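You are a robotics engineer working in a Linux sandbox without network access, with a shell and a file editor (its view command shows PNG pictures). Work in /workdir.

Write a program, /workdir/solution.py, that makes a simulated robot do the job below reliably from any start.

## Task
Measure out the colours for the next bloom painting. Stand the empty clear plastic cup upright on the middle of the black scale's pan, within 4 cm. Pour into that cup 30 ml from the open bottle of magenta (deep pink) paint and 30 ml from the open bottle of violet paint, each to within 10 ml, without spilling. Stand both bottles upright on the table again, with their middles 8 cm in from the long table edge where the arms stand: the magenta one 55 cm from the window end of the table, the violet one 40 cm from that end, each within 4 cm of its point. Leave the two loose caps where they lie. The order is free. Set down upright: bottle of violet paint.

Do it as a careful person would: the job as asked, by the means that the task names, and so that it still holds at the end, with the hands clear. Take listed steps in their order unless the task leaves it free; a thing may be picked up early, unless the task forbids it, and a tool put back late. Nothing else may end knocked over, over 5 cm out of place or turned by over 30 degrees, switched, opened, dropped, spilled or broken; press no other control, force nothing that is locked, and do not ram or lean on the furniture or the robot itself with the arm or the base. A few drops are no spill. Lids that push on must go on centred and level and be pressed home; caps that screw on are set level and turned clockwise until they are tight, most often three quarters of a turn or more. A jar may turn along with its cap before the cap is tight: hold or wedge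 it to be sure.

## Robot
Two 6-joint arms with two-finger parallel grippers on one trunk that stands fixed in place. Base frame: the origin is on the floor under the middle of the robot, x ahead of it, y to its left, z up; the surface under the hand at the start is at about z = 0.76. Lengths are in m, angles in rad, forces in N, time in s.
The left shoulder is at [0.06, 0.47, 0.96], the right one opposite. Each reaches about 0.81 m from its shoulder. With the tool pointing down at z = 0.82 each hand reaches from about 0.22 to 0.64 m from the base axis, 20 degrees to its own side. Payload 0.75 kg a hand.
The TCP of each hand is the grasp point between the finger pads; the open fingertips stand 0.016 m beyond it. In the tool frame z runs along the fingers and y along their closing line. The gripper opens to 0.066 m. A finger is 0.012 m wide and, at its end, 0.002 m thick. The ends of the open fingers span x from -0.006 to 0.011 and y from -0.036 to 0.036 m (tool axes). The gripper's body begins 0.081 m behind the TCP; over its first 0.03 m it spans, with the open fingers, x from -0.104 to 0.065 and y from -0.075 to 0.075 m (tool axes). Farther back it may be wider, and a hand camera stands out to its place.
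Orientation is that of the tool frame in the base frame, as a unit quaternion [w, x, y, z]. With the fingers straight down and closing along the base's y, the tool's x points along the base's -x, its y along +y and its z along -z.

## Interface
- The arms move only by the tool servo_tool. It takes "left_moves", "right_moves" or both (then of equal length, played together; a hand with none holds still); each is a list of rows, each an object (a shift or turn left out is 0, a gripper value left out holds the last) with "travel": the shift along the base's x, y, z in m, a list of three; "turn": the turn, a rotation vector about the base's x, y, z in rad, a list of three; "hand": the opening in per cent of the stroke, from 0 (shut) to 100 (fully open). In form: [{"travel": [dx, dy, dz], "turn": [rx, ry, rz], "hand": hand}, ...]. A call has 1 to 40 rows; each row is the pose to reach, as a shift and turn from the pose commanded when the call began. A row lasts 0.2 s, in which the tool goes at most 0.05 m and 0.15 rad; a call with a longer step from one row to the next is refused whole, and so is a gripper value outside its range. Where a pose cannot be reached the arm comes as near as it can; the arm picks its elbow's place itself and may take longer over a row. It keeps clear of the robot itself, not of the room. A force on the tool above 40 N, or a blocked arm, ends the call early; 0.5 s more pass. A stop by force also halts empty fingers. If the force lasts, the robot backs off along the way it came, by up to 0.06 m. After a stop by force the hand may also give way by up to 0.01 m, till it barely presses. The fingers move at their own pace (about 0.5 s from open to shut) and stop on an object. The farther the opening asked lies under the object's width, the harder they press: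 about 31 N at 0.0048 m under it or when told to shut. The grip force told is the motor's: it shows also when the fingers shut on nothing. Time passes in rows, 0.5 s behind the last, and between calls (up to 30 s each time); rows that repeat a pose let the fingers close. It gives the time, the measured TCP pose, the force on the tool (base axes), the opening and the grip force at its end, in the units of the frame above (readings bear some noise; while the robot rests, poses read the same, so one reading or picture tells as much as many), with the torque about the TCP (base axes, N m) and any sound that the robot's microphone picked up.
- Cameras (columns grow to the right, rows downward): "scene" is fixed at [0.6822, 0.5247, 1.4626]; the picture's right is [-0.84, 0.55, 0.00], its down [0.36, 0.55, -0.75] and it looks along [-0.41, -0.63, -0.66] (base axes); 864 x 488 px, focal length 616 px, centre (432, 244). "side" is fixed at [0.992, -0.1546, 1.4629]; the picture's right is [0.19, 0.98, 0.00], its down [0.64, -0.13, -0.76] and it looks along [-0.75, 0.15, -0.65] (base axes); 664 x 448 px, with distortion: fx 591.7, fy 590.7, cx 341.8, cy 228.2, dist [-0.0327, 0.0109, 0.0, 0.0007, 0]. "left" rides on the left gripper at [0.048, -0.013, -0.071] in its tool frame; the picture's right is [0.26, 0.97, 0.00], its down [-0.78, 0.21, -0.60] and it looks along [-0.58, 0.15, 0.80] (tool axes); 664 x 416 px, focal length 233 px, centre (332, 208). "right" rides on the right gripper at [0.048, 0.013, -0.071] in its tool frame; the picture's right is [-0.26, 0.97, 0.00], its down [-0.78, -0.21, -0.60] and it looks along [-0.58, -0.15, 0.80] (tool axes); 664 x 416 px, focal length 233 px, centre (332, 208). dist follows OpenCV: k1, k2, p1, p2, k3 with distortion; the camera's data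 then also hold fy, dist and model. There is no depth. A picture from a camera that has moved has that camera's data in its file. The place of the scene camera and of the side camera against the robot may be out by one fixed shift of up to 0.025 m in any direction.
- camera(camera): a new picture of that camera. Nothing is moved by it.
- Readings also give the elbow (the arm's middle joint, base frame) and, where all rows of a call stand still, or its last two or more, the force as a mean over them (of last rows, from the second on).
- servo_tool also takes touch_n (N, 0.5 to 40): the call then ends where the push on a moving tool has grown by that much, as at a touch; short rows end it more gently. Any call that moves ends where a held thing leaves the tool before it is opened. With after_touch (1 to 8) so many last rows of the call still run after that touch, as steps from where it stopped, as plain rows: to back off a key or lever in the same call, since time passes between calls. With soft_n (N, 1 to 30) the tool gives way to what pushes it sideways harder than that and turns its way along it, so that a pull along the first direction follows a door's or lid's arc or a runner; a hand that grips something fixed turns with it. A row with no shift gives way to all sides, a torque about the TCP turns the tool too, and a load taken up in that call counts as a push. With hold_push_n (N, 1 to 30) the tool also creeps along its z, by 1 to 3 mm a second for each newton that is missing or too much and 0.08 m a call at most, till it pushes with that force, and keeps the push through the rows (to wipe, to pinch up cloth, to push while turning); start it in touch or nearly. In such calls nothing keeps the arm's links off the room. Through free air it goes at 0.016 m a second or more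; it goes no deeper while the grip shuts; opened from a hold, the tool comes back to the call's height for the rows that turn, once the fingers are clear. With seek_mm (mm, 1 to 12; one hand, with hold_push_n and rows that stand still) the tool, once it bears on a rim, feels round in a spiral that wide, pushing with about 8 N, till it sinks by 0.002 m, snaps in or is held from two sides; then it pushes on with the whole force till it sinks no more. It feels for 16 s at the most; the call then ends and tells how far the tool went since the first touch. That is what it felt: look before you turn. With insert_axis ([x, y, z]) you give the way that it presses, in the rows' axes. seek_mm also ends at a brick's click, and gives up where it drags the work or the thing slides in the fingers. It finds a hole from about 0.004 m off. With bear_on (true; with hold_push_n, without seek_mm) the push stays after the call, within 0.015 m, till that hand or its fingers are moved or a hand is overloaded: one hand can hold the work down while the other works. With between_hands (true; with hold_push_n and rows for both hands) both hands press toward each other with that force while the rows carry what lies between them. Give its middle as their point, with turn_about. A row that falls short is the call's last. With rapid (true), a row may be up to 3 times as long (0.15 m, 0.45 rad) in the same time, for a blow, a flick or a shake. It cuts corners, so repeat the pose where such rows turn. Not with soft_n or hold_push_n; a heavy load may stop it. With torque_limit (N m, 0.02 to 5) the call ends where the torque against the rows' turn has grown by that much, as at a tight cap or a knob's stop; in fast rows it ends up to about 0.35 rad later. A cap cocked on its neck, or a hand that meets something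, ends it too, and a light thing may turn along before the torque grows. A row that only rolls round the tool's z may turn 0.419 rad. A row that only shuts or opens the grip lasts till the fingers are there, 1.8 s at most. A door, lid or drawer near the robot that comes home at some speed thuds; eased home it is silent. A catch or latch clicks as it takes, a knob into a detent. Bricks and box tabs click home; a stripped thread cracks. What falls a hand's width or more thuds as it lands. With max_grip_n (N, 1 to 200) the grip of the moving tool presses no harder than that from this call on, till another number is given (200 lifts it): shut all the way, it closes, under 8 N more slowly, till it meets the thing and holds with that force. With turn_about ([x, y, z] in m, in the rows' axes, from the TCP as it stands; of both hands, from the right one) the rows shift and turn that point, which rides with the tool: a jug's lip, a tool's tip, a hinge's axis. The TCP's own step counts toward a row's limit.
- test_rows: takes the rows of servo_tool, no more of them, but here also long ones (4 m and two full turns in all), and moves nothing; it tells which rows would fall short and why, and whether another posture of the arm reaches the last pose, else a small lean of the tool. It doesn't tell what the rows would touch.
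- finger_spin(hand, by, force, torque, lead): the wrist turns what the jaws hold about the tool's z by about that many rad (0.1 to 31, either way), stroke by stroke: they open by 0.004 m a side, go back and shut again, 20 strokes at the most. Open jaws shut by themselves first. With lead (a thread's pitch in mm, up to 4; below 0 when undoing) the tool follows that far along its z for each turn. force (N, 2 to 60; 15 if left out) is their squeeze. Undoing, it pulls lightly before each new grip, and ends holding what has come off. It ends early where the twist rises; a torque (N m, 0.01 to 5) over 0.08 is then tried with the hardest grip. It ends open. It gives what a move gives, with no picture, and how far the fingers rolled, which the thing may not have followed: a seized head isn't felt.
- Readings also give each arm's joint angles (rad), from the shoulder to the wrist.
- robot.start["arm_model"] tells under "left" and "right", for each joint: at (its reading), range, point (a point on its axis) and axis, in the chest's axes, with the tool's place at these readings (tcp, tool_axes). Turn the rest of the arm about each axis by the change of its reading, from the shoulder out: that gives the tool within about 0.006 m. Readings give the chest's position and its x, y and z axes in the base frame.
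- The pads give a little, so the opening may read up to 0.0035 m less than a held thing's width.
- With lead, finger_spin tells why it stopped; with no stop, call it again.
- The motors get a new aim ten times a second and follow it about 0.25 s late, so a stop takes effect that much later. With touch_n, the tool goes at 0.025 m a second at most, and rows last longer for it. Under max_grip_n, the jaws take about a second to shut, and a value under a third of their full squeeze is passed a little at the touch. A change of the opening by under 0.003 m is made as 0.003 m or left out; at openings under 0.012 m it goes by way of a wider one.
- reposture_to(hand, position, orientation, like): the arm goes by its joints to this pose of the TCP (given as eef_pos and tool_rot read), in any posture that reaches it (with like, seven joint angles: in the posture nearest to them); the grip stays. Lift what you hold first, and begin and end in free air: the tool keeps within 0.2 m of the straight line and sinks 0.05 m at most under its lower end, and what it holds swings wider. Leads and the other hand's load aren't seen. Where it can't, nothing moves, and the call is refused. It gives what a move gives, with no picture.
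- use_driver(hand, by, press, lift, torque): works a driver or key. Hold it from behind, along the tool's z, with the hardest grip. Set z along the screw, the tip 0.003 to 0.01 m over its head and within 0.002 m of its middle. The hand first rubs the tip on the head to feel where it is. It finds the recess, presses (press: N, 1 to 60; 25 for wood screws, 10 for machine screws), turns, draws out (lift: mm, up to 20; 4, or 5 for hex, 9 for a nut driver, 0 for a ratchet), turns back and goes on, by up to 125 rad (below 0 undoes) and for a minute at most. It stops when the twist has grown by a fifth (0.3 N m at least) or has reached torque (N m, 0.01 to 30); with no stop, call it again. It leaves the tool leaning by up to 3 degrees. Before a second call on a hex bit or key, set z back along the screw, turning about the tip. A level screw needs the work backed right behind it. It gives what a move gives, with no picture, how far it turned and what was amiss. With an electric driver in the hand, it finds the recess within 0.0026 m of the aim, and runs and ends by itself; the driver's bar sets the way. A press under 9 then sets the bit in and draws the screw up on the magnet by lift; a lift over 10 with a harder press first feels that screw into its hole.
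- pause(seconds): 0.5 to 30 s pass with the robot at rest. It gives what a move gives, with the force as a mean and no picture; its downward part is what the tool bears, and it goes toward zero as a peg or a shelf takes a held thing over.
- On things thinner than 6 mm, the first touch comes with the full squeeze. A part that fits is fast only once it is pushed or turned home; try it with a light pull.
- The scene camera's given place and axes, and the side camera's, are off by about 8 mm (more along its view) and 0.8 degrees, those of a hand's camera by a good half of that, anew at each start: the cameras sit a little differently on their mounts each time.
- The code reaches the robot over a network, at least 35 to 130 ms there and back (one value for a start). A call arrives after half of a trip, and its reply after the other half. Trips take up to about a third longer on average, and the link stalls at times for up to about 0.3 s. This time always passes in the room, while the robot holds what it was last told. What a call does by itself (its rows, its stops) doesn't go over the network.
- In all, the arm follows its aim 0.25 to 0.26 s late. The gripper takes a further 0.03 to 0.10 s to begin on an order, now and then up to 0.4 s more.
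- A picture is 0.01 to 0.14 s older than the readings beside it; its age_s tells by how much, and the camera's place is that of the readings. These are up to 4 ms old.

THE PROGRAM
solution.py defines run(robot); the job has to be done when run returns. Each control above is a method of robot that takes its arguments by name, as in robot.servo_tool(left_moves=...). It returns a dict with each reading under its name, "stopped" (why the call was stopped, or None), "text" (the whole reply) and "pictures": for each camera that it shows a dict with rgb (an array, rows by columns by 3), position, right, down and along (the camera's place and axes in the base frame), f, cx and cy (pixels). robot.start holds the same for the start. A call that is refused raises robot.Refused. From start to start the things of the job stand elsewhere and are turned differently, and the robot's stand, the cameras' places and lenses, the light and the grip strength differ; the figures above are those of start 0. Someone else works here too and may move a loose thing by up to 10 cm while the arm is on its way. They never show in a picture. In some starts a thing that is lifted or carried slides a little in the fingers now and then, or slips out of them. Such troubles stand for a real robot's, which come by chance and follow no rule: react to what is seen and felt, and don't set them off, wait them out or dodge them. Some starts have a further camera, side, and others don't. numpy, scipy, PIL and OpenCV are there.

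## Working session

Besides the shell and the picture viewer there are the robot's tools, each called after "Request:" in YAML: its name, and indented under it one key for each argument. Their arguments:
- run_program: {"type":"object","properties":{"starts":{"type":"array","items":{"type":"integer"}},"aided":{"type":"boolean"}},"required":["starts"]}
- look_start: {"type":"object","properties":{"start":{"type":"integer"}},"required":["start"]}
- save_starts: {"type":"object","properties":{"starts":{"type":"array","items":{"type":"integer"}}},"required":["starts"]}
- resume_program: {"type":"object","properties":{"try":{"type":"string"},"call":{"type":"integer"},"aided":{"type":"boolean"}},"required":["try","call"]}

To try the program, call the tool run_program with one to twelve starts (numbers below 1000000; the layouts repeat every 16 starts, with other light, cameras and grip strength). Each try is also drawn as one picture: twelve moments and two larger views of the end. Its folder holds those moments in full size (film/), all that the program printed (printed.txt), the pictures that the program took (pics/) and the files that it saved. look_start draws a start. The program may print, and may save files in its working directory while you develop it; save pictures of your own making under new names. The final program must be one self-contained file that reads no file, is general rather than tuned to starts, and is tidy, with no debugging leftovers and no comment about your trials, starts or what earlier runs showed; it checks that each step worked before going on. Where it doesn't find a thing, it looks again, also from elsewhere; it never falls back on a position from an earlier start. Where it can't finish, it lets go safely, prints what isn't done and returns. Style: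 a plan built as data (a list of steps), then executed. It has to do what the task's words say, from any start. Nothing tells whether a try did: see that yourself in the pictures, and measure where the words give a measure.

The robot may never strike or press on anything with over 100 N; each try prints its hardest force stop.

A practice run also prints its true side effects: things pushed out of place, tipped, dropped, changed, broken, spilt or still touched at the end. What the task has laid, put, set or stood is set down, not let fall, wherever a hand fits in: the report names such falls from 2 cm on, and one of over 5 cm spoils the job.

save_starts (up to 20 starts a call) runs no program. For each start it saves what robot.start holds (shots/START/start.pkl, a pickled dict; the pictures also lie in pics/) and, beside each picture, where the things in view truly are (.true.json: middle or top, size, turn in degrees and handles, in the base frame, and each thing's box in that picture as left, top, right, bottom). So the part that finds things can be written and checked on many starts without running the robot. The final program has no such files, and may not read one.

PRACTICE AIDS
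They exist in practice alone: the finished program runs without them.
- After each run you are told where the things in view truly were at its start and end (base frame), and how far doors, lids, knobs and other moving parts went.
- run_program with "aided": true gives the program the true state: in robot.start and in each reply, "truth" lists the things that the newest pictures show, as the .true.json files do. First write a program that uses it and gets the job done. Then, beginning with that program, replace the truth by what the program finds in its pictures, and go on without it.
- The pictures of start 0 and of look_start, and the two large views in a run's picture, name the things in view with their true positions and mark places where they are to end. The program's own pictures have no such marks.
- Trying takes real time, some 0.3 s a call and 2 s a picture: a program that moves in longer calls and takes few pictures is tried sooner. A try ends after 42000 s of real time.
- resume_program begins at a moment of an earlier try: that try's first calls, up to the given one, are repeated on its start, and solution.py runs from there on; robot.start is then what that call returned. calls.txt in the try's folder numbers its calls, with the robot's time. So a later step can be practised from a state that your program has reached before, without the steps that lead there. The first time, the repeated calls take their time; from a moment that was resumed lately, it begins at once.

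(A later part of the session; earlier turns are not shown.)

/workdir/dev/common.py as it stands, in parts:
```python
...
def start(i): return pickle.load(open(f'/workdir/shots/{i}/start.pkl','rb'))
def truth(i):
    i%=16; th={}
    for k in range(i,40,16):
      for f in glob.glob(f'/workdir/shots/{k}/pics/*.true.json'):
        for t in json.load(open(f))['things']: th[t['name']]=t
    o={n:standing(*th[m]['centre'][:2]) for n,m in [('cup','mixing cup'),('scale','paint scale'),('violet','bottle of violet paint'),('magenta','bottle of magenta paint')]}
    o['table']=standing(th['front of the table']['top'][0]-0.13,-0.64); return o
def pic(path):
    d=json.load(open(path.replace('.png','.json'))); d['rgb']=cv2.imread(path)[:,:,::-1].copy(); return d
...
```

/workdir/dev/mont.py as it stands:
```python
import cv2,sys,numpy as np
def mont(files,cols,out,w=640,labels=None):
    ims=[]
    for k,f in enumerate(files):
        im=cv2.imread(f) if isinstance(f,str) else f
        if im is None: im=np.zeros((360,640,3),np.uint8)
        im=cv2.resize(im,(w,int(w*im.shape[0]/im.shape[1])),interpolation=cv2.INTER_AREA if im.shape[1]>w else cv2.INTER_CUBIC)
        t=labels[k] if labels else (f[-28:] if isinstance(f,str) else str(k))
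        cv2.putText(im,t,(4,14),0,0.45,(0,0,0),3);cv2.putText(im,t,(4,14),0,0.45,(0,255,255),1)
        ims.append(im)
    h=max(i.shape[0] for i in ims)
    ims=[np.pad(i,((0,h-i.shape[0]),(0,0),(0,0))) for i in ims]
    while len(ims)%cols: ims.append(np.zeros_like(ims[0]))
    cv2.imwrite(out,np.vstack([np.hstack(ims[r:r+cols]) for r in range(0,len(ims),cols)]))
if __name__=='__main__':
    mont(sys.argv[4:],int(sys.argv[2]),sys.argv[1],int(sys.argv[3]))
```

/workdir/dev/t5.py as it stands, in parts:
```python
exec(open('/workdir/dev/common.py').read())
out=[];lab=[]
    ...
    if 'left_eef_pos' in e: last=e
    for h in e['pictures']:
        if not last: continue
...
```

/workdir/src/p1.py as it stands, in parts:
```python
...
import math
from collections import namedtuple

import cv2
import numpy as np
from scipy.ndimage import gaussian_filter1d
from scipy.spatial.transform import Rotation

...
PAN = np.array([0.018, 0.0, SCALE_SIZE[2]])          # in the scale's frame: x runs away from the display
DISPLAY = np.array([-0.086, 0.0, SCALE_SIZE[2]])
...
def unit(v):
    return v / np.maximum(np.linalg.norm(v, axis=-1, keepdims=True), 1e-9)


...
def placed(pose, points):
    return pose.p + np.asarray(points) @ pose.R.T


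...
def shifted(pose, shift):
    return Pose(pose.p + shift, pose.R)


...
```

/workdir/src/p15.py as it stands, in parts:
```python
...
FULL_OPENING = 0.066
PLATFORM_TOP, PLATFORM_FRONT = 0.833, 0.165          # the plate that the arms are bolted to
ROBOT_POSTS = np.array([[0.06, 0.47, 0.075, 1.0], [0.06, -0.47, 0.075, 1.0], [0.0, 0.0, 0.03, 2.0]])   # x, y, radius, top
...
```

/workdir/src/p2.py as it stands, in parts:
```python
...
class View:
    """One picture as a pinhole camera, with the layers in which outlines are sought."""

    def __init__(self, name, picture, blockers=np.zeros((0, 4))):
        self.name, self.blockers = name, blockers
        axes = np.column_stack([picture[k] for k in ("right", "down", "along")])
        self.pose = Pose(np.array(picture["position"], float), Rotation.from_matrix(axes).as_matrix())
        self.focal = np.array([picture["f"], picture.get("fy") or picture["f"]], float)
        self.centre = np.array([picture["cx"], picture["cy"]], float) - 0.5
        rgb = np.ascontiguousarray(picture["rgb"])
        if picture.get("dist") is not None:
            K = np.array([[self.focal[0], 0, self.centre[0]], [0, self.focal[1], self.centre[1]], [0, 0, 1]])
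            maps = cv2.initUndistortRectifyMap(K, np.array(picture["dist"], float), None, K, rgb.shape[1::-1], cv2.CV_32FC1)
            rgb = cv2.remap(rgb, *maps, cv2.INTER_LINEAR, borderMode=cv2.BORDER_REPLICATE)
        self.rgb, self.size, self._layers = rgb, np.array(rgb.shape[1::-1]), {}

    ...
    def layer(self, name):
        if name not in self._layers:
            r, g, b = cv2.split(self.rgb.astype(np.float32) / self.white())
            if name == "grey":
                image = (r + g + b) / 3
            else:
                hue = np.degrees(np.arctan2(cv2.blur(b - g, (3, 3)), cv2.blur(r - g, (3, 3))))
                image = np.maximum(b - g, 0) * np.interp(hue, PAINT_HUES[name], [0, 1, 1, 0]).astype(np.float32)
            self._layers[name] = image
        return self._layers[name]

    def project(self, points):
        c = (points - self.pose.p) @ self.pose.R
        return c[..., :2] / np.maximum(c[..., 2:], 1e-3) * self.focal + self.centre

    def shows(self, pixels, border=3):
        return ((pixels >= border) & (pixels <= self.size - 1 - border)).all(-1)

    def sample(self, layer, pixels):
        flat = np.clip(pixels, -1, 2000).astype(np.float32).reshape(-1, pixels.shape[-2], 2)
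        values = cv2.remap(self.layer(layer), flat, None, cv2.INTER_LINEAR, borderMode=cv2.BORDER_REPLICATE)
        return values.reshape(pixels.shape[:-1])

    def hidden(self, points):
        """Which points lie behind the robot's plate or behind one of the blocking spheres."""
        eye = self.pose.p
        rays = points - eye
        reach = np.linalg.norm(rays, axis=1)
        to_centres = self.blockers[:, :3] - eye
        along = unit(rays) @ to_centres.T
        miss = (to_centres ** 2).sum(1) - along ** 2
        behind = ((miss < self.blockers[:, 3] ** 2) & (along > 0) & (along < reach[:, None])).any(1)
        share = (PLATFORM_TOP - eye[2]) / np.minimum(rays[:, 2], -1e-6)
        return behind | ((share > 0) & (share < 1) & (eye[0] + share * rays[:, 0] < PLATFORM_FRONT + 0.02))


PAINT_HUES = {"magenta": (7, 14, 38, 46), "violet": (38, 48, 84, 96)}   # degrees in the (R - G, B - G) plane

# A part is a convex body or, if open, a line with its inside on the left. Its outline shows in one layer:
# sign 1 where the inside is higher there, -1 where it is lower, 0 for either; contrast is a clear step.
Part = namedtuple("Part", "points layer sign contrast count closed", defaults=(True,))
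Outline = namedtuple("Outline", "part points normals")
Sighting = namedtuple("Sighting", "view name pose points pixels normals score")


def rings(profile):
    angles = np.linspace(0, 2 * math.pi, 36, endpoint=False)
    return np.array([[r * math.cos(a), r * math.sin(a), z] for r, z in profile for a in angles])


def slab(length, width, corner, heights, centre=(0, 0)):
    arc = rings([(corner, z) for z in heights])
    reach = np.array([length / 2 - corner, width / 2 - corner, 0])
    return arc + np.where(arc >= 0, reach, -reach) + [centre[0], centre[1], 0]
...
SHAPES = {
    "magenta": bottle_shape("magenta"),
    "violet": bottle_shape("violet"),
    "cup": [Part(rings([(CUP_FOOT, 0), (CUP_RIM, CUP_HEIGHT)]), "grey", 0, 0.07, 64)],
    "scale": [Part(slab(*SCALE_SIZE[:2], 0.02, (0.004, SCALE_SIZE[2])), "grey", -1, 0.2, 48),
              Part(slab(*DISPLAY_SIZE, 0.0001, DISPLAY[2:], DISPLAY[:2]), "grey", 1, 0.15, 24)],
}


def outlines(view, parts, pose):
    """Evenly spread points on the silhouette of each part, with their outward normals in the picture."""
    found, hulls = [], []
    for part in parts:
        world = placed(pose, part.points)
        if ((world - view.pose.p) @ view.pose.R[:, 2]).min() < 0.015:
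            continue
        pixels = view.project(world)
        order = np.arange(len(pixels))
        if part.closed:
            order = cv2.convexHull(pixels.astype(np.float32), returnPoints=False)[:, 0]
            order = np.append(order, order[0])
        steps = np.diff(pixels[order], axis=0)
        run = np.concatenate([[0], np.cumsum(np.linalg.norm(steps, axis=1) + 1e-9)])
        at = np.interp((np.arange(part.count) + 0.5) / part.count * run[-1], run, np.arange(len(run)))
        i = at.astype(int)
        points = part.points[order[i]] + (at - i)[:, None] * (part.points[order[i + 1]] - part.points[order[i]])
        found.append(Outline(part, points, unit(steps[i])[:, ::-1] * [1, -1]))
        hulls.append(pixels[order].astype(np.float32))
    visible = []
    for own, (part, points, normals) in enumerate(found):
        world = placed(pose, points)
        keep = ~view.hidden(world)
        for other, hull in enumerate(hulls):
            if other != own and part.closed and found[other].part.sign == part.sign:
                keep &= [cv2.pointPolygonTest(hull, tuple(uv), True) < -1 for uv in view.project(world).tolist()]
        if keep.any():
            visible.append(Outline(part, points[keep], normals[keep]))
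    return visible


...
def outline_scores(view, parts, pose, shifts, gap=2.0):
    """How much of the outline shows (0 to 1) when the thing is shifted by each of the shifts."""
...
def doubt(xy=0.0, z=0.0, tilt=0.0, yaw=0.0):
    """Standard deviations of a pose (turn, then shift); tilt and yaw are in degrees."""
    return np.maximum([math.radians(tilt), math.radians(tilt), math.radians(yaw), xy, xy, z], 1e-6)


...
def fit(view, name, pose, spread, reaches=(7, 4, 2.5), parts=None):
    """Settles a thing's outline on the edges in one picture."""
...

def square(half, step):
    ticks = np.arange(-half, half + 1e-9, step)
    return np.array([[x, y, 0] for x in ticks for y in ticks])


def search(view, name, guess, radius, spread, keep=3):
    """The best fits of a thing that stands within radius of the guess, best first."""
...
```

View /workdir/dev/m1.png

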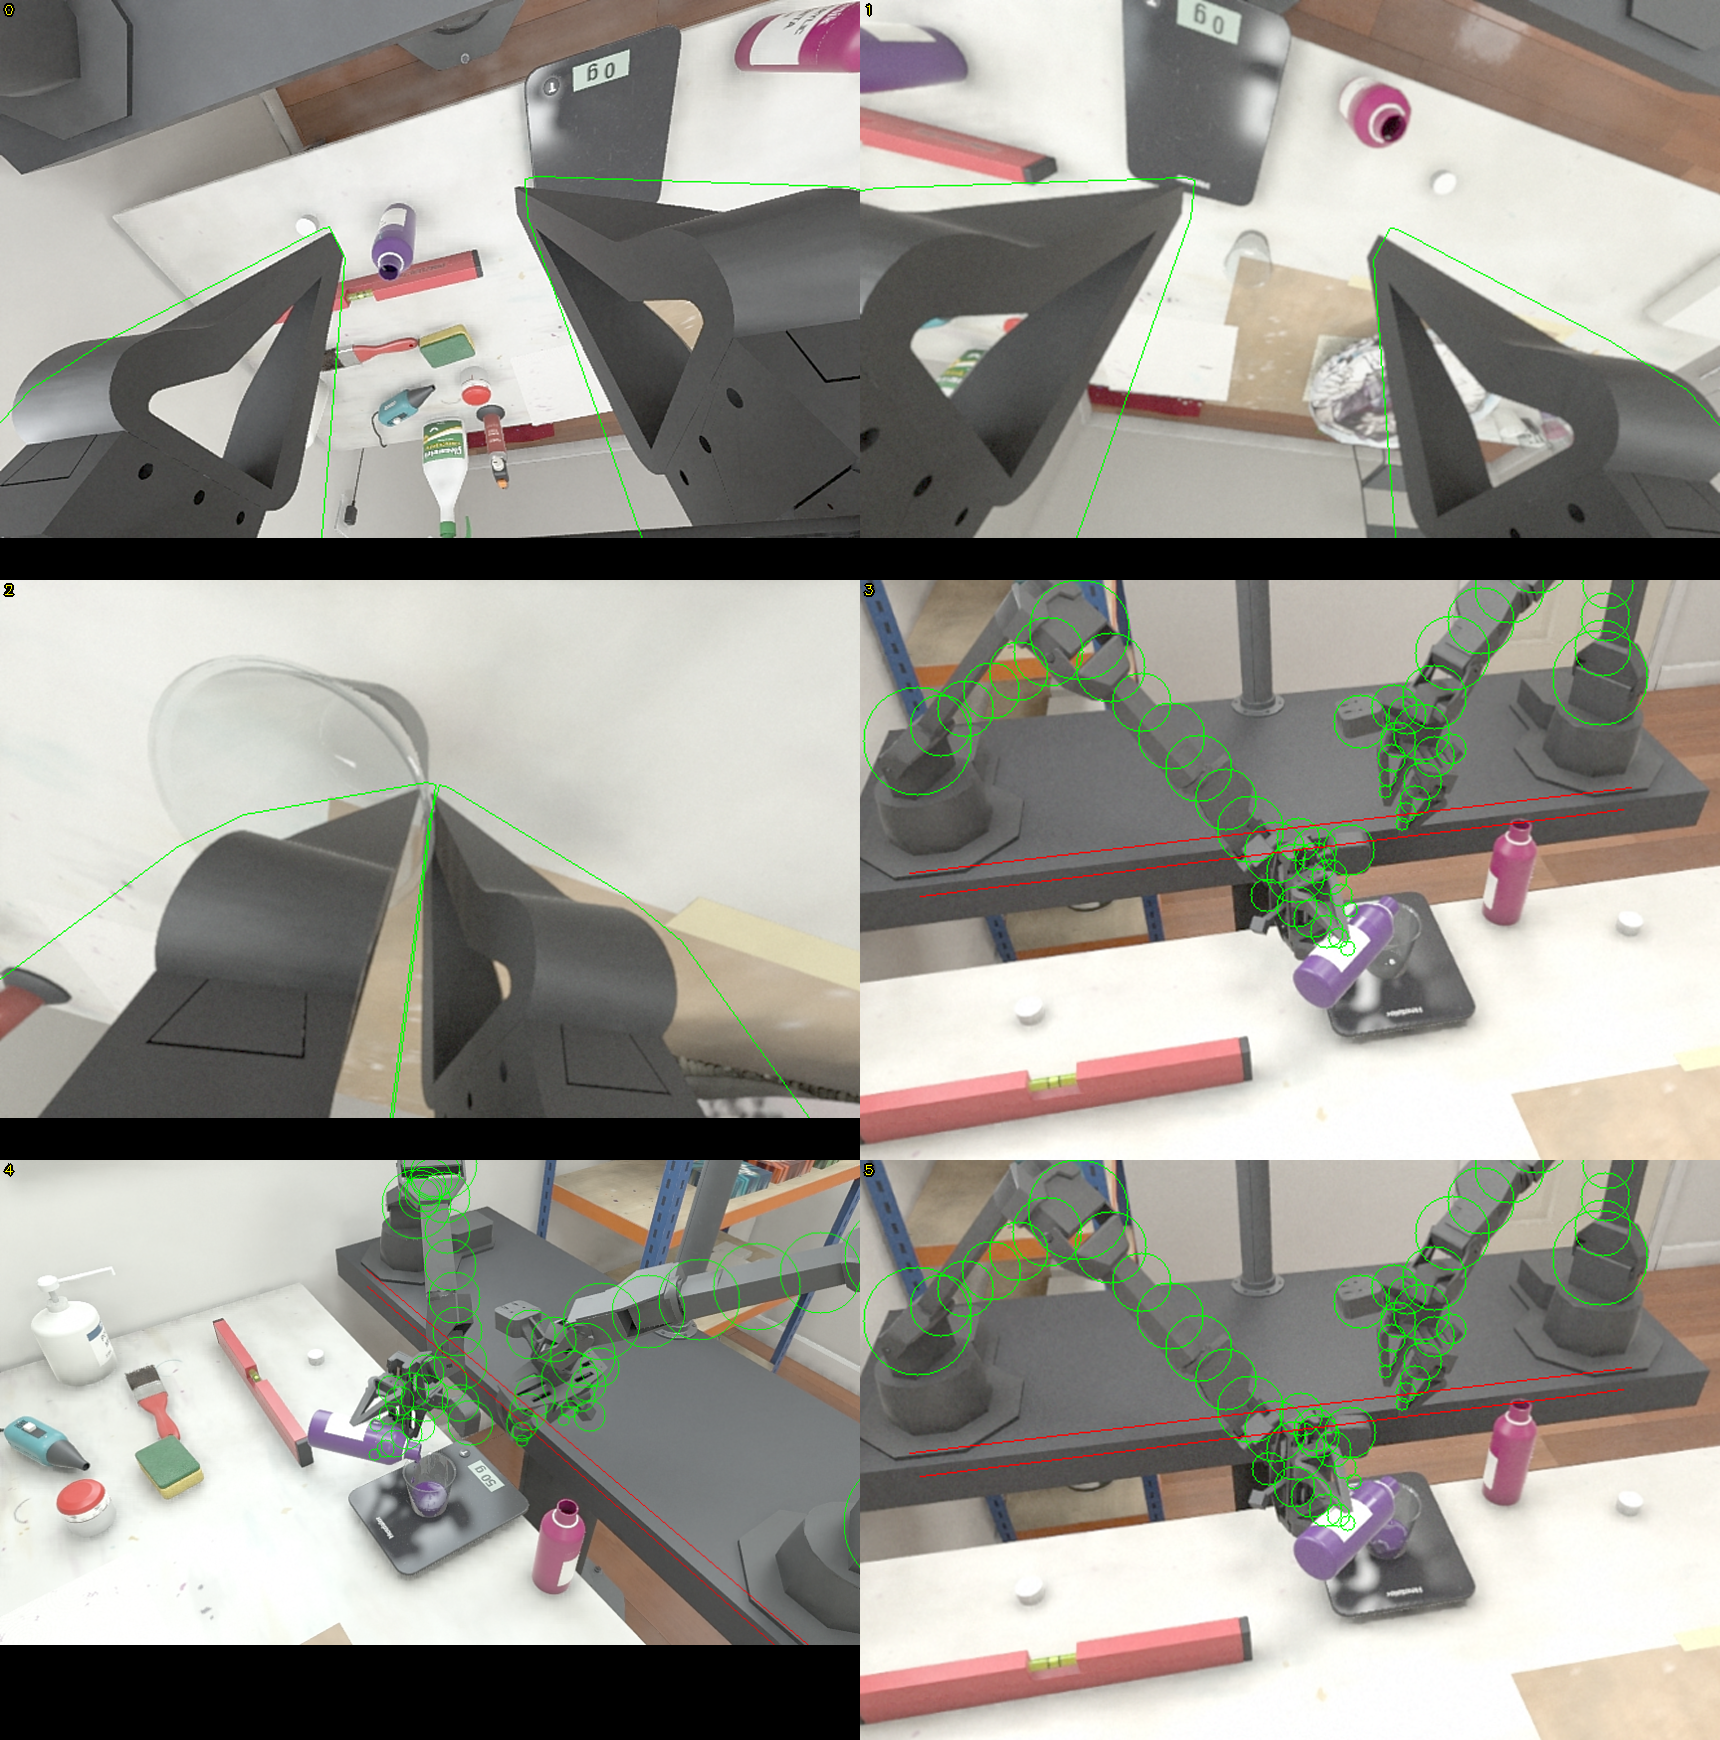

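```bash
cd /workdir; sed -i 's/PLATFORM_TOP, PLATFORM_FRONT = 0.833, 0.165/PLATFORM_TOP, PLATFORM_FRONT = 0.833, 0.18 /' src/p15.py; cat > dev/t6.py <<'E'
exec(open('/workdir/dev/common.py').read())
t=truth(0); out=[]
def patch(v,pose,res=0.00025):
    X,Y=np.meshgrid(np.arange(.016,-.016,-res),np.arange(.035,-.035,-res),indexing='ij')
    u=v.project(placed(pose,np.stack([X,Y,X*0],-1)+DISPLAY)).astype(np.float32)
    return cv2.remap(v.rgb[:,:,::-1].copy(),u,None,cv2.INTER_CUBIC)
for f in sorted(glob.glob('runs/006_start0/pics/*_left.png'))[-13:]:
    v=View('left',pic(f)); s=search(v,'scale',t['scale'],0.04,doubt(.03,.02,4,4))[0]
    s2=fit(v,'scale',s.pose,doubt(.003,.002,1,1),(3,2),SHAPES['scale'][1:])
    out.append(patch(v,s2.pose)); print(round(s.score,2),round(s2.score,2),end='; ')
for i in range(15):
    s=start(i); v=View('right',s['pictures']['right']); r=search(v,'scale',truth(i)['scale'],0.06,doubt(.03,.02,4,4))
    s2=fit(v,'scale',r[0].pose,doubt(.003,.002,1,1),(3,2),SHAPES['scale'][1:]); out.append(patch(v,s2.pose))
mont(out,5,'dev/m1.png',280)
E
python3 dev/t6.py
```

```text
0.72 1.0; 0.73 1.0; 0.72 1.0; 0.72 1.0; 0.71 1.0; 0.7 1.0; 0.72 1.0; 0.72 1.0; 0.72 1.0; 0.72 1.0; 0.64 1.0; 0.72 1.0; 0.72 1.0; 
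```

View /workdir/dev/m1.png

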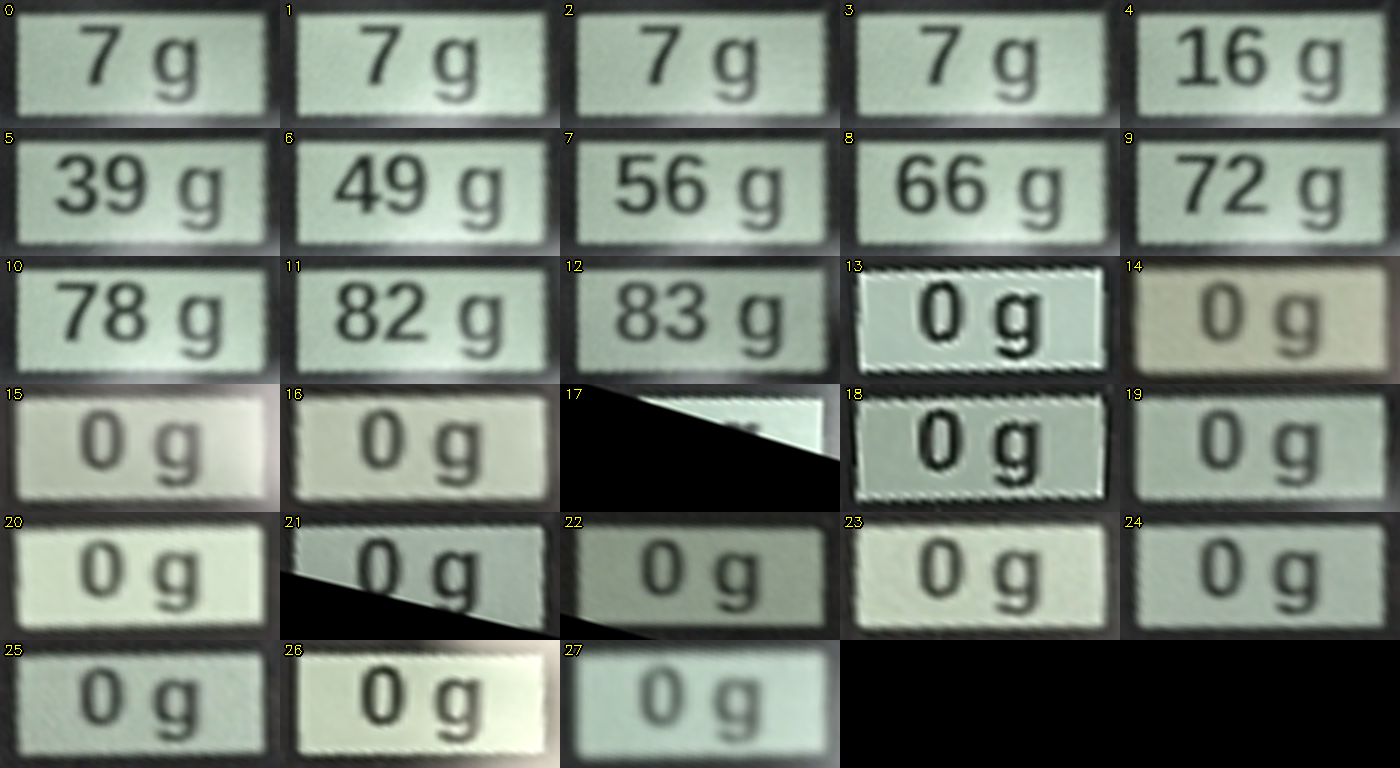

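```bash
cd /workdir; cat > dev/t6.py <<'E'
exec(open('/workdir/dev/common.py').read())
t=truth(0); S=[]
RES=0.000655/2
def patch(v,pose):
    X,Y=np.meshgrid(-(np.arange(64)-31.5)*RES,-(np.arange(172)-85.5)*RES,indexing='ij')
    u=v.project(placed(pose,np.stack([X,Y,X*0],-1)+DISPLAY)).astype(np.float32)
    g=cv2.remap(v.layer('grey'),u,None,cv2.INTER_CUBIC)
    bg=cv2.blur(cv2.dilate(g,np.ones((21,21))),(15,15))
    return 1-g/bg
for f,n in zip(sorted(glob.glob('runs/006_start0/pics/*_left.png'))[-13:],[7,7,7,7,16,39,49,56,66,72,78,82,83]):
    v=View('left',pic(f)); s=search(v,'scale',t['scale'],0.04,doubt(.03,.02,4,4))[0]
    s2=fit(v,'scale',s.pose,doubt(.003,.002,1,1),(3,2),SHAPES['scale'][1:]); S.append((patch(v,s2.pose),n))
for i in (0,5,6,11):
    s=start(i); v=View('right',s['pictures']['right']); r=search(v,'scale',truth(i)['scale'],0.06,doubt(.03,.02,4,4))
    s2=fit(v,'scale',r[0].pose,doubt(.003,.002,1,1),(3,2),SHAPES['scale'][1:]); S.append((patch(v,s2.pose),0))
G={}
for p,n in S:
    s=str(n); x=86-(36*len(s)+58)//2; p=p/np.percentile(p[8:50,x:x+36*len(s)],97)
    if n: p=p+1.2*(p-cv2.GaussianBlur(p,(0,0),3))
    for c in s: G.setdefault(c,[]).append(p[2:62,x:x+36]); x+=36
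    G.setdefault('g',[]).append(p[2:62,x+19:x+19+36])
A=[np.mean(G[c],0) for c in '0123456789g']
cv2.imwrite('dev/m1.png',cv2.resize(np.clip(255-200*np.hstack(A),0,255).astype(np.uint8),None,fx=3,fy=3))
B=[cv2.resize(a,(9,15),interpolation=cv2.INTER_AREA) for a in A]
for r in range(15): print('|'.join(''.join(' +#'[int(np.digitize(x,[.33,.7]))] for x in b[r]) for b in B)+'|')
E
python3 dev/t6.py
```

```text
 ++###+  |   +++   |  +##++  |  +###+  |    +++  | +++###+ |  +##++  |+######+ |  +###+  |  +##+   |         |
++#####+ | +###+   | ###+##+ | ###+##+ |    ###  | ###++#+ | +#####+ |+##++### | ###+##+ | ###+##+ |         |
+##  +#+ |+#+##+   | ##   ## |+##  +## |   ####  | ##      | ##   ++ |     +#+ |+##   ## |+##  +## |    +    |
+#+  +##+|   +#+   |      ## |      ## |  +#+##  |+#+      | #+      |     ##  |+#+   ## |+#+   ## | +###++#+|
+#+   ##+|   +#+   |     +## |     ##+ |  #+ ##  |+##+##+  |+#+ ++   |    ##+  | ##+ ##+ |+#+   ##+| ##+ +###|
##+   ##+|   +#+   |    +##+ |   ###+  | ##  ##  |+######+ |+######+ |    ##   | +#####  | ##  +##+| ##   +##|
##+   ##+|   +#+   |   +##+  |   +###+ |+#   ##  | +    ## |+##   ## |   ##+   | ##+ +#+ | +######+|+##    ##|
+#+  +##+|   +#+   |  +##    |      ## |##   ##+ |      ## |+#+   ##+|   ##    |+#+   ## |   ++ ## |+##    #+|
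+##  +## |   +#+   | +##     |++    ##+|########+|      ## | ##   ## |  +#+    |##+   ##+|      ## | ##   +#+|
+##++##+ |   +#+   | ##+     |+##  +## |     ##+ |+#+  +## | ##+  ## |  ##+    |+#+   ## | #+  +#+ | ##+  +#+|
 +#####+ |+####### |+#######+| ######+ |     ##  | ######  | +#####+ |  ##+    | ######+ | +####+  | +###+##+|
  ++++   | +++++++ |++++++++ |  +++++  |     ++  |  ++++   |   ++++  |  ++     |  +++++  |  ++++   |      +#+|
         |         |         |         |         |         |         |         |         |         |      +#+|
         |         |         |         |         |         |         |         |         |         | +#+++##+|
         |         |         |         |         |         |         |         |         |         |  ++++++ |
```

```bash
cd /workdir; python3 - <<'E'
s=open('src/p2.py').read()
s=s.replace('''    def __init__(self, name, picture, blockers=np.zeros((0, 4))):
        self.name, self.blockers = name, blockers
''','''    def __init__(self, name, picture):
        self.name = name
        self.blockers, self.covers = np.zeros((0, 4)), []      # spheres in the room, polygons in the picture
        self.tool = None                                       # where the hand was, for a hand's camera
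''')
s=s.replace('''                image = (r + g + b) / 3
''','''                image = (r + g + b) / 3
            elif name == "pale":
                image = np.maximum(np.minimum(np.minimum(r, g), b) - 0.4, 0)
''')
a=s.index('    def hidden(self, points):'); b=s.index('PAINT_HUES = ')
s=s[:a]+'''    def hidden(self, points):
        """Which points lie behind the robot's plate, an arm or the camera's own fingers."""
        eye = self.pose.p
        share = (PLATFORM_TOP - eye[2]) / np.minimum(points[:, 2] - eye[2], -1e-6)
        behind = (share > 0) & (share < 1) & (eye[0] + share * (points[:, 0] - eye[0]) < PLATFORM_FRONT + 0.02)
        for polygon in self.covers:
            behind |= depth_inside(polygon, self.project(points)) > 0
        return behind | (sight_gaps(eye, points, self.blockers) < 0)


def convex_outline(pixels):
    return pixels[cv2.convexHull(pixels.astype(np.float32), returnPoints=False)[:, 0]]


def depth_inside(polygon, pixels):
    """How far the pixels lie inside a convex polygon; negative outside."""
    normals = unit(np.roll(polygon, -1, axis=0) - polygon)[:, ::-1] * [1, -1]
    return ((polygon * normals).sum(1) - pixels @ normals.T).min(-1)


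def sight_gaps(eye, points, spheres):
    """By how much the lines of sight from one eye or many to the points miss the spheres."""
    rays, to_centres = points - eye[..., None, :], spheres[:, :3] - eye[..., None, :]
    along = unit(rays) @ np.swapaxes(to_centres, -1, -2)
    miss = np.sqrt(np.maximum((to_centres ** 2).sum(-1)[..., None, :] - along ** 2, 0)) - spheres[:, 3]
    between = (along > 0) & (along < np.linalg.norm(rays, axis=-1)[..., None])
    return np.where(between, miss, 1.0).min(-1, initial=1.0)


'''+s[b:]
s=s.replace('''"grey", 1, 0.15, 24)],
}
''','''"grey", 1, 0.15, 24)],
    "edge": [Part(np.array([[0, y, 0], [0, y + 0.2, 0]]), "pale", 1, 0.15, 10, False) for y in np.arange(-0.5, 0.4, 0.2)],
}


def fingertip_shape(hand, opening):
    """The silhouettes of both fingertips in the hand's own camera."""
    parts = []
    for side in (-1, 1):
        outer = [0.0035, 0.0127, -0.022] if side == SIDE[hand] else [0.003, 0.0152, -0.022]
        front, back = np.array([0.0088, opening / 2 - 0.0007, 0.016]), np.array([-0.0021, opening / 2, 0.016])
        line = np.array([front + outer, front, back, back + [-0.0065, 0, -0.035]]) * [1, side, 1]
        parts.append(Part(line[::-side], "grey", -1, 0.15, 36, False))
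    return parts
''')
s=s.replace('''        hulls.append(pixels[order].astype(np.float32))
''','''        hulls.append(pixels[order[:-1]])
''')
s=s.replace('''                keep &= [cv2.pointPolygonTest(hull, tuple(uv), True) < -1 for uv in view.project(world).tolist()]
''','''                keep &= depth_inside(hull, view.project(world)) < -1
''')
a=s.index('def square(half, step):')
s=s[:a]+'''def grid(*ticks):
    return np.stack(np.meshgrid(*ticks, indexing="ij"), axis=-1).reshape(-1, len(ticks))


def ticks(half, step):
    count = int(half / step + 0.5)
    return step * np.arange(-count, count + 1)


def best_fits(view, name, hits, spread, keep):
    """Fits the best few of the hits (score, pose) and gives the sightings, best first."""
    found = []
    for score, pose in sorted(hits, key=lambda hit: -hit[0])[:keep]:
        if score > 0.12:
            reach = np.clip(0.007 * view.focal[0] / np.linalg.norm(pose.p - view.pose.p), 5, 12)
            found.append(fit(view, name, pose, spread, (reach, 0.6 * reach, 2.5)))
    return sorted(found, key=lambda sighting: -sighting.score)


def search(view, name, guesses, spread):
    """Sightings of a thing that stands within half a cell of any of the guesses."""
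    hits = []
    for pose in guesses:
        if any(view.shows(view.project(placed(pose, part.points)), -20).any() for part in SHAPES[name]):
            step = ticks(CELL / 2, float(np.clip(3 * np.linalg.norm(pose.p - view.pose.p) / view.focal[0], 0.002, 0.004)))
            shifts = grid(step, step, [0])
            scores = outline_scores(view, SHAPES[name], pose, shifts)
            hits.append((scores.max(), shifted(pose, shifts[scores.argmax()])))
    return best_fits(view, name, hits, spread, keep=4)


def track(view, name, guess, radius, spread):
    """Sightings of a thing that is within radius of the guess in any direction."""
    ray = placed(guess, SHAPES[name][0].points).mean(0) - view.pose.p
    across = unit(np.cross(view.pose.R[:, 1], ray))
    pixel = np.linalg.norm(ray) / view.focal[0]
    step = ticks(radius, max(2.5 * pixel, radius / 12))
    sideways = grid(step, step) @ np.array([across, np.cross(unit(ray), across)])
    hits = []
    for depth in ticks(radius, 0.07 * np.linalg.norm(ray)):
        shifts = sideways + depth * unit(ray)
        scores = outline_scores(view, SHAPES[name], guess, shifts, 0.8 * (step[1] - step[0]) / pixel)
        hits.append((scores.max(), shifted(guess, shifts[scores.argmax()])))
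    return best_fits(view, name, hits, spread, keep=2)


def cells(pose, radius):
    step = ticks(radius, CELL)
    return [shifted(pose, shift) for shift in grid(step, step, [0]) if np.linalg.norm(shift) <= radius + CELL / 2]


def end_lines(view, edge, places):
    """How clearly a dark line runs across the table at each of the places along its edge."""
    points = placed(edge, grid(np.linspace(0.015, 0.15, 12), places, [0]))
    pixels = view.project(points)
    seen = view.shows(pixels) & ~view.hidden(points) & ((points - view.pose.p) @ view.pose.R[:, 2] > 0)
    grey = np.where(seen, view.sample("grey", pixels), np.nan).reshape(12, -1)
    grey = gaussian_filter1d(grey, 1, axis=1)
    valley = np.minimum(np.roll(grey, 7, axis=1), np.roll(grey, -7, axis=1)) - grey
    return np.median(np.nan_to_num(valley), axis=0)


FONT = """
 ++###+  |   +++   |  +###+  |  +###+  |    +++  | ++++++  |  +###+  |+######+ |  +###+  |  +##+   |         |
 +#####+ | +###+   | ###+##+ | ###+##+ |    ###  | ######+ | +#####+ |++++++## | ###+##+ | ###+##+ |         |
+##  +#+ |+#+##+   | ##   ## |+##   ## |   ####  | ##      | ##   ++ |     +#+ |+##   ## |+##   ## |         |
+#+   ## |   +#+   |      ## |      ## |  +#+##  |+#+      | #+      |     ##  |+#+   ## |+#+   ## | +###++#+|
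+#+   ##+|   +#+   |     +## |     ##+ |  #+ ##  |+##+##+  |+#+ ++   |    ##+  | ##+ ##+ |+#+   ##+| ##+ +###|
##+   ##+|   +#+   |    +##+ |   ###+  | ##  ##  |+######+ |+######+ |    ##   | +#####  | ##  +##+| ##   +##|
##+   ##+|   +#+   |   +##+  |   +###+ |+#   ##  | +    ## |+##   ## |   ##+   | ##+ +#+ | +######+|+##    ##|
+#+   ##+|   +#+   |  +##    |      ## |##   ##+ |      ## |+#+   ##+|   ##    |+#+   ## |   ++ ## |+##    ##|
+##   ## |   +#+   | +##     |++    ##+|########+|      ## | ##   ## |  +#+    |##+   ##+|      ## | ##   +##|
 ##++##+ |   +#+   | ##+     |+##  +## |     ##+ |+#+  +## | ##+  ## |  ##+    |+#+   ## | #+  +#+ | ##+  +##|
 +#####+ |+####### |+#######+| ######+ |     ##  | ######  | +#####+ |  ##+    | ######+ | +####+  | +###+###|
  ++++   | +++++++ |++++++++ |  +++++  |     ++  |  ++++   |   ++++  |  ++     |  +++++  |  ++++   |      +##|
"""
FONT_DOT, FONT_TOP = 0.00131, 0.0098                 # a dot's size, and how far the text rises over the display's middle


@lru_cache
def display_texts():
    """The display's look for each weight in grams at several blurs, as vectors to correlate with."""
    dots = np.array([[max(" +#".find(c), 0) / 2 for c in line] for line in FONT.strip("\\n").split("\\n")], np.float32)
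    glyphs = [np.kron(dots[:, k:k + 9], np.ones((2, 2))) for k in range(0, dots.shape[1], 10)]
    texts = []
    for grams in range(150):
        text = np.hstack([glyphs[int(digit)] for digit in str(grams)] + [np.zeros((24, 10)), glyphs[10]])
        text = np.pad(text, ((0, 0), ((84 - text.shape[1]) // 2,) * 2))
        texts.append([cv2.GaussianBlur(text, (0, 0), blur, borderType=cv2.BORDER_CONSTANT).ravel() for blur in (1.2, 2, 3)])
    return unit(np.array(texts) - np.mean(texts, axis=-1, keepdims=True)).astype(np.float32)


def read_display(view, scale):
    """How well each whole number of grams matches the display (-1 to 1)."""
    scale = fit(view, "scale", scale, doubt(0.004, 0.003, 1, 1), (4, 2), SHAPES["scale"][1:]).pose
    rows, columns = FONT_TOP - (np.arange(30) - 2.5) * FONT_DOT / 2, (44.5 - np.arange(90)) * FONT_DOT / 2
    patch = view.sample("grey", view.project(placed(scale, DISPLAY + grid(rows, columns, [0])))).reshape(30, 90)
    ink = 1 - patch / np.maximum(cv2.blur(cv2.dilate(patch, np.ones((11, 11))), (9, 9)), 0.05)
    windows = sliding_window_view(ink, (24, 84)).reshape(-1, 24 * 84)
    return (display_texts() @ unit(windows - windows.mean(1, keepdims=True)).T).max(axis=(1, 2))
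'''
s=s.replace('''PAINT_HUES = {''','''CELL = 0.04                                          # the side of the squares in which the table is searched
PAINT_HUES = {''')
open('src/p2.py','w').write(s)
s=open('src/p1.py').read()
s=s.replace('from collections import namedtuple\n','from collections import namedtuple\nfrom functools import lru_cache\n').replace('import numpy as np\n','import numpy as np\nfrom numpy.lib.stride_tricks import sliding_window_view\n')
open('src/p1.py','w').write(s)
E
cat > dev/t6.py <<'E'
exec(open('/workdir/dev/common.py').read())
t=truth(0)
def rep(v,s,n):
    t0=time.time(); m=read_display(v,s.pose); o=np.argsort(-m)[:2]; return f'{n}:{o[0]}({m[o[0]]:.2f}) {o[1]}({m[o[1]]:.2f})'+('' if o[0]==n else ' BAD')
for f,n in zip(sorted(glob.glob('runs/006_start0/pics/*_left.png'))[-13:],[7,7,7,7,16,39,49,56,66,72,78,82,83]):
    v=View('left',pic(f)); t0=time.time(); s=track(v,'scale',t['scale'],0.035,doubt(.03,.02,4,4))[0]
    c=track(v,'cup',shifted(s.pose,s.pose.R@PAN),0.03,doubt(.03,.004,1))[0]
    print(rep(v,s,n),round(s.score,2),round(c.score,2),c.pose.p-s.pose.p,round(time.time()-t0,2))
for i in range(40):
    s=start(i); o=[]
    for c in('scene','side','right'):
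        v=View(c,s['pictures'][c]); r=track(v,'scale',truth(i)['scale'],0.05,doubt(.03,.02,3,3))
        o.append(f'{r[0].score:.2f} '+rep(v,r[0],0) if r else '-')
    print(i,' | '.join(o))
E
python3 dev/t6.py
```

```text
7:7(0.97) 2(0.88) 0.72 0.8 [0.013 0.002 0.021] 0.11
7:7(0.97) 2(0.88) 0.73 0.79 [0.013 0.002 0.022] 0.06
7:7(0.97) 2(0.88) 0.72 0.79 [0.013 0.002 0.021] 0.06
7:7(0.97) 2(0.88) 0.72 0.79 [0.014 0.001 0.021] 0.06
16:16(0.95) 18(0.92) 0.71 0.74 [ 0.025 -0.005  0.008] 0.07
39:39(0.97) 38(0.92) 0.7 0.77 [0.013 0.002 0.021] 0.07
49:49(0.96) 40(0.91) 0.72 0.73 [ 0.04  -0.015  0.005] 0.07
56:56(0.96) 66(0.92) 0.72 0.77 [0.013 0.002 0.022] 0.07
66:66(0.96) 86(0.93) 0.72 0.68 [ 0.017 -0.001  0.016] 0.07
72:72(0.97) 22(0.89) 0.72 0.78 [0.013 0.002 0.022] 0.07
78:78(0.96) 76(0.92) 0.72 0.8 [0.013 0.002 0.022] 0.07
82:82(0.97) 62(0.93) 0.72 0.79 [0.013 0.002 0.022] 0.07
83:83(0.97) 63(0.94) 0.72 0.79 [0.013 0.002 0.022] 0.07
0 0.70 0:0(0.95) 6(0.91) | 0.88 0:0(0.96) 6(0.93) | 0.70 0:0(0.96) 6(0.92)
1 0.94 0:0(0.91) 6(0.89) | 0.92 0:0(0.92) 6(0.91) | 0.84 0:0(0.98) 8(0.93)
2 0.94 0:0(0.96) 6(0.91) | 0.99 0:0(0.94) 6(0.91) | 0.85 0:0(0.97) 8(0.91)
3 0.99 0:0(0.95) 8(0.91) | 0.97 0:0(0.97) 6(0.93) | 0.84 0:0(0.98) 8(0.92)
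4 0.92 0:0(0.94) 6(0.91) | 0.87 0:0(0.89) 6(0.86) | 0.80 0:17(0.52) 87(0.51) BAD
5 1.00 0:0(0.94) 8(0.90) | 1.00 0:0(0.97) 9(0.93) | 0.81 0:0(0.97) 8(0.92)
6 1.00 0:0(0.96) 8(0.92) | 0.86 0:0(0.95) 8(0.91) | 0.88 0:0(0.98) 6(0.93)
7 0.84 0:0(0.93) 6(0.91) | 0.96 0:0(0.93) 6(0.90) | 0.79 0:0(0.97) 6(0.93)
8 0.98 0:0(0.95) 6(0.92) | 0.99 0:0(0.95) 6(0.93) | 0.63 0:0(0.94) 6(0.91)
9 0.90 0:0(0.93) 9(0.91) | 0.99 0:0(0.97) 6(0.94) | 0.79 0:0(0.98) 6(0.93)
10 0.95 0:0(0.93) 8(0.88) | 0.96 0:0(0.96) 6(0.93) | 0.84 0:0(0.98) 8(0.93)
11 0.89 0:0(0.96) 6(0.93) | 0.98 0:0(0.95) 6(0.91) | 0.76 0:0(0.96) 6(0.92)
12 0.95 0:0(0.95) 8(0.91) | 0.98 0:0(0.97) 6(0.93) | 0.78 0:0(0.98) 6(0.93)
13 0.89 0:0(0.94) 8(0.90) | 0.80 0:0(0.98) 6(0.94) | 0.86 0:0(0.97) 8(0.91)
14 0.88 0:0(0.93) 8(0.91) | 0.92 0:0(0.96) 6(0.93) | 0.82 0:0(0.98) 8(0.93)
15 0.96 0:0(0.95) 6(0.91) | 0.99 0:0(0.96) 6(0.91) | 0.87 0:0(0.96) 8(0.91)
16 0.61 0:7(0.59) 5(0.56) BAD | 0.77 0:0(0.97) 8(0.93) | 0.65 0:7(0.32) 1(0.30) BAD
17 0.96 0:0(0.94) 6(0.90) | 0.99 0:0(0.97) 8(0.94) | 0.83 0:0(0.97) 6(0.93)
18 0.95 0:0(0.95) 6(0.92) | 0.91 0:0(0.95) 6(0.92) | 0.87 0:0(0.97) 6(0.93)
19 0.91 0:0(0.96) 8(0.91) | 0.99 0:0(0.94) 6(0.91) | 0.87 0:0(0.97) 6(0.93)
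20 0.61 0:0(0.93) 6(0.90) | 0.85 0:0(0.98) 6(0.94) | 0.74 0:6(0.55) 8(0.53) BAD
21 0.98 0:0(0.96) 6(0.92) | 0.97 0:0(0.94) 6(0.92) | 0.85 0:0(0.97) 8(0.93)
22 0.95 0:0(0.94) 9(0.91) | 0.97 0:0(0.93) 6(0.91) | 0.82 0:8(0.69) 0(0.68) BAD
23 0.92 0:0(0.97) 6(0.93) | 0.99 0:0(0.90) 9(0.87) | 0.70 0:1(0.70) 6(0.68) BAD
24 0.99 0:0(0.97) 6(0.93) | 0.96 0:0(0.94) 6(0.90) | 0.90 0:0(0.96) 8(0.91)
25 0.97 0:0(0.97) 8(0.92) | 0.93 0:0(0.94) 9(0.90) | 0.83 0:0(0.96) 6(0.92)
26 0.98 0:0(0.96) 8(0.92) | 0.98 0:0(0.96) 8(0.92) | 0.83 0:0(0.97) 6(0.93)
27 0.95 0:0(0.97) 6(0.91) | 0.98 0:0(0.95) 9(0.92) | 0.85 0:0(0.97) 6(0.92)
28 0.97 0:0(0.95) 8(0.91) | 0.95 0:0(0.96) 6(0.92) | 0.85 0:0(0.97) 6(0.93)
29 0.88 0:0(0.89) 8(0.85) | 0.79 0:0(0.97) 6(0.94) | 0.60 0:8(0.66) 0(0.65) BAD
30 0.90 0:0(0.96) 8(0.91) | 1.00 0:0(0.95) 6(0.92) | 0.89 0:0(0.97) 8(0.92)
31 0.98 0:0(0.96) 8(0.91) | 0.96 0:0(0.94) 6(0.92) | 0.89 0:0(0.86) 8(0.82)
32 0.96 0:0(0.96) 9(0.92) | 0.78 0:0(0.97) 6(0.93) | 0.51 0:7(0.42) 1(0.40) BAD
33 0.93 0:0(0.93) 8(0.90) | 0.93 0:0(0.97) 6(0.93) | 0.88 0:0(0.97) 8(0.93)
34 0.96 0:0(0.94) 6(0.90) | 0.99 0:0(0.95) 6(0.92) | 0.85 0:0(0.97) 8(0.91)
35 0.88 0:0(0.97) 8(0.93) | 0.98 0:0(0.96) 6(0.93) | 0.86 0:0(0.98) 6(0.93)
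36 0.96 0:0(0.95) 6(0.91) | 0.89 0:0(0.90) 9(0.88) | 0.69 0:78(0.42) 18(0.42) BAD
37 1.00 0:0(0.97) 8(0.92) | 0.97 0:0(0.97) 6(0.92) | 0.74 0:0(0.97) 6(0.93)
38 0.96 0:0(0.95) 6(0.92) | 0.98 0:0(0.96) 8(0.92) | 0.43 0:77(0.28) 17(0.26) BAD
39 0.93 0:0(0.95) 6(0.92) | 0.95 0:0(0.96) 6(0.93) | 0.86 0:0(0.97) 6(0.93)
```

```bash
cd /workdir; python3 - <<'E'
import pickle
L=pickle.load(open('runs/006_start0/log.pkl','rb'))
e=[e for e in L if 'left' in e['pictures']][-3]
print({k:v for k,v in e.items() if k not in('pictures','truth','cmd')}); print({k:v for k,v in e['pictures']['left'].items() if k!='png'})
e=[e for e in L if 'left_eef_pos' in e][-1]; print(e['text'])
for r in('003','004','005'):
    for e in pickle.load(open(f'runs/{r}_start0/log.pkl','rb')):
        if e.get('stopped') or 'reach' in e['text'] or e['what']=='repost': print(r,e['what'],e['stopped'],[l for l in e['text'].split('\n') if not l.startswith(('left_','right_','chest'))])
E
sed -n 84,97p runs/006_start0/calls.txt | cut -c1-160
```

```text
{'stopped': None, 'text': 'taken', 'taken': '', 'what': 'cam left 98c'}
{'position': array([0.2163, 0.1787, 0.9598]), 'right': array([ 0.9696,  0.239 , -0.0538]), 'down': array([ 0.1882, -0.5862,  0.788 ]), 'along': array([ 0.1568, -0.7742, -0.6133]), 'f': 233.3, 'cx': 332.0, 'cy': 208.0, 'age_s': 0.041}
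time_s: 96.3
left_eef_pos: [0.2304, 0.1136, 0.9047]
left_tool_rot: [0.102, 0.703, 0.698, -0.091]
left_force: [-0.3, 1.4, 0.7]
left_moment: [0.0, 0.03, 0.03]
left_opening: 0.0656
left_grip_force: 0.1
left_joint angles: [1.065, 0.099, 0.0, 2.016, 0.168, 0.785, -0.62]
left_elbow: [0.103, 0.3918, 1.2532]
right_eef_pos: [0.4032, 0.0185, 0.8669]
right_tool_rot: [0.607, -0.535, 0.543, -0.223]
right_force: [-1.3, -3.2, -11.3]
right_moment: [0.09, -0.41, -0.11]
right_opening: 0.0496
right_grip_force: 30.5
right_joint angles: [1.189, 0.77, 0.0, 1.698, 0.983, -0.96, -1.684]
right_elbow: [0.1539, -0.237, 1.1341]
right joints allow a turn about the tool's z of: [4.712, -1.396]
chest position: [0.0, -0.0002, 0.96]
chest axes: [[1.0, 0.0, 0.0], [0.0, 1.0, 0.0], [0.0, 0.0, 1.0]]
003 move right turn None ['time_s: 31.7', "right hand out of reach, approached as far as the arm can: row 24 (row 24: the arm can't take that pose from this posture; short by 0.006 m and 0.035 rad)", "right joints allow a turn about the tool's z of: [2.793, -3.84]"]
004 repost None ['time_s: 29.1']
84 84.9 s camera
85 85.0 s camera
86 85.2 s camera
87 86.2 s servo_tool
88 86.4 s camera
89 88.0 s pause
90 88.1 s camera
91 89.7 s pause
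92 89.8 s camera
93 92.0 s pause
94 92.1 s camera
95 94.2 s pause
96 94.3 s camera
97 96.3 s servo_tool
```

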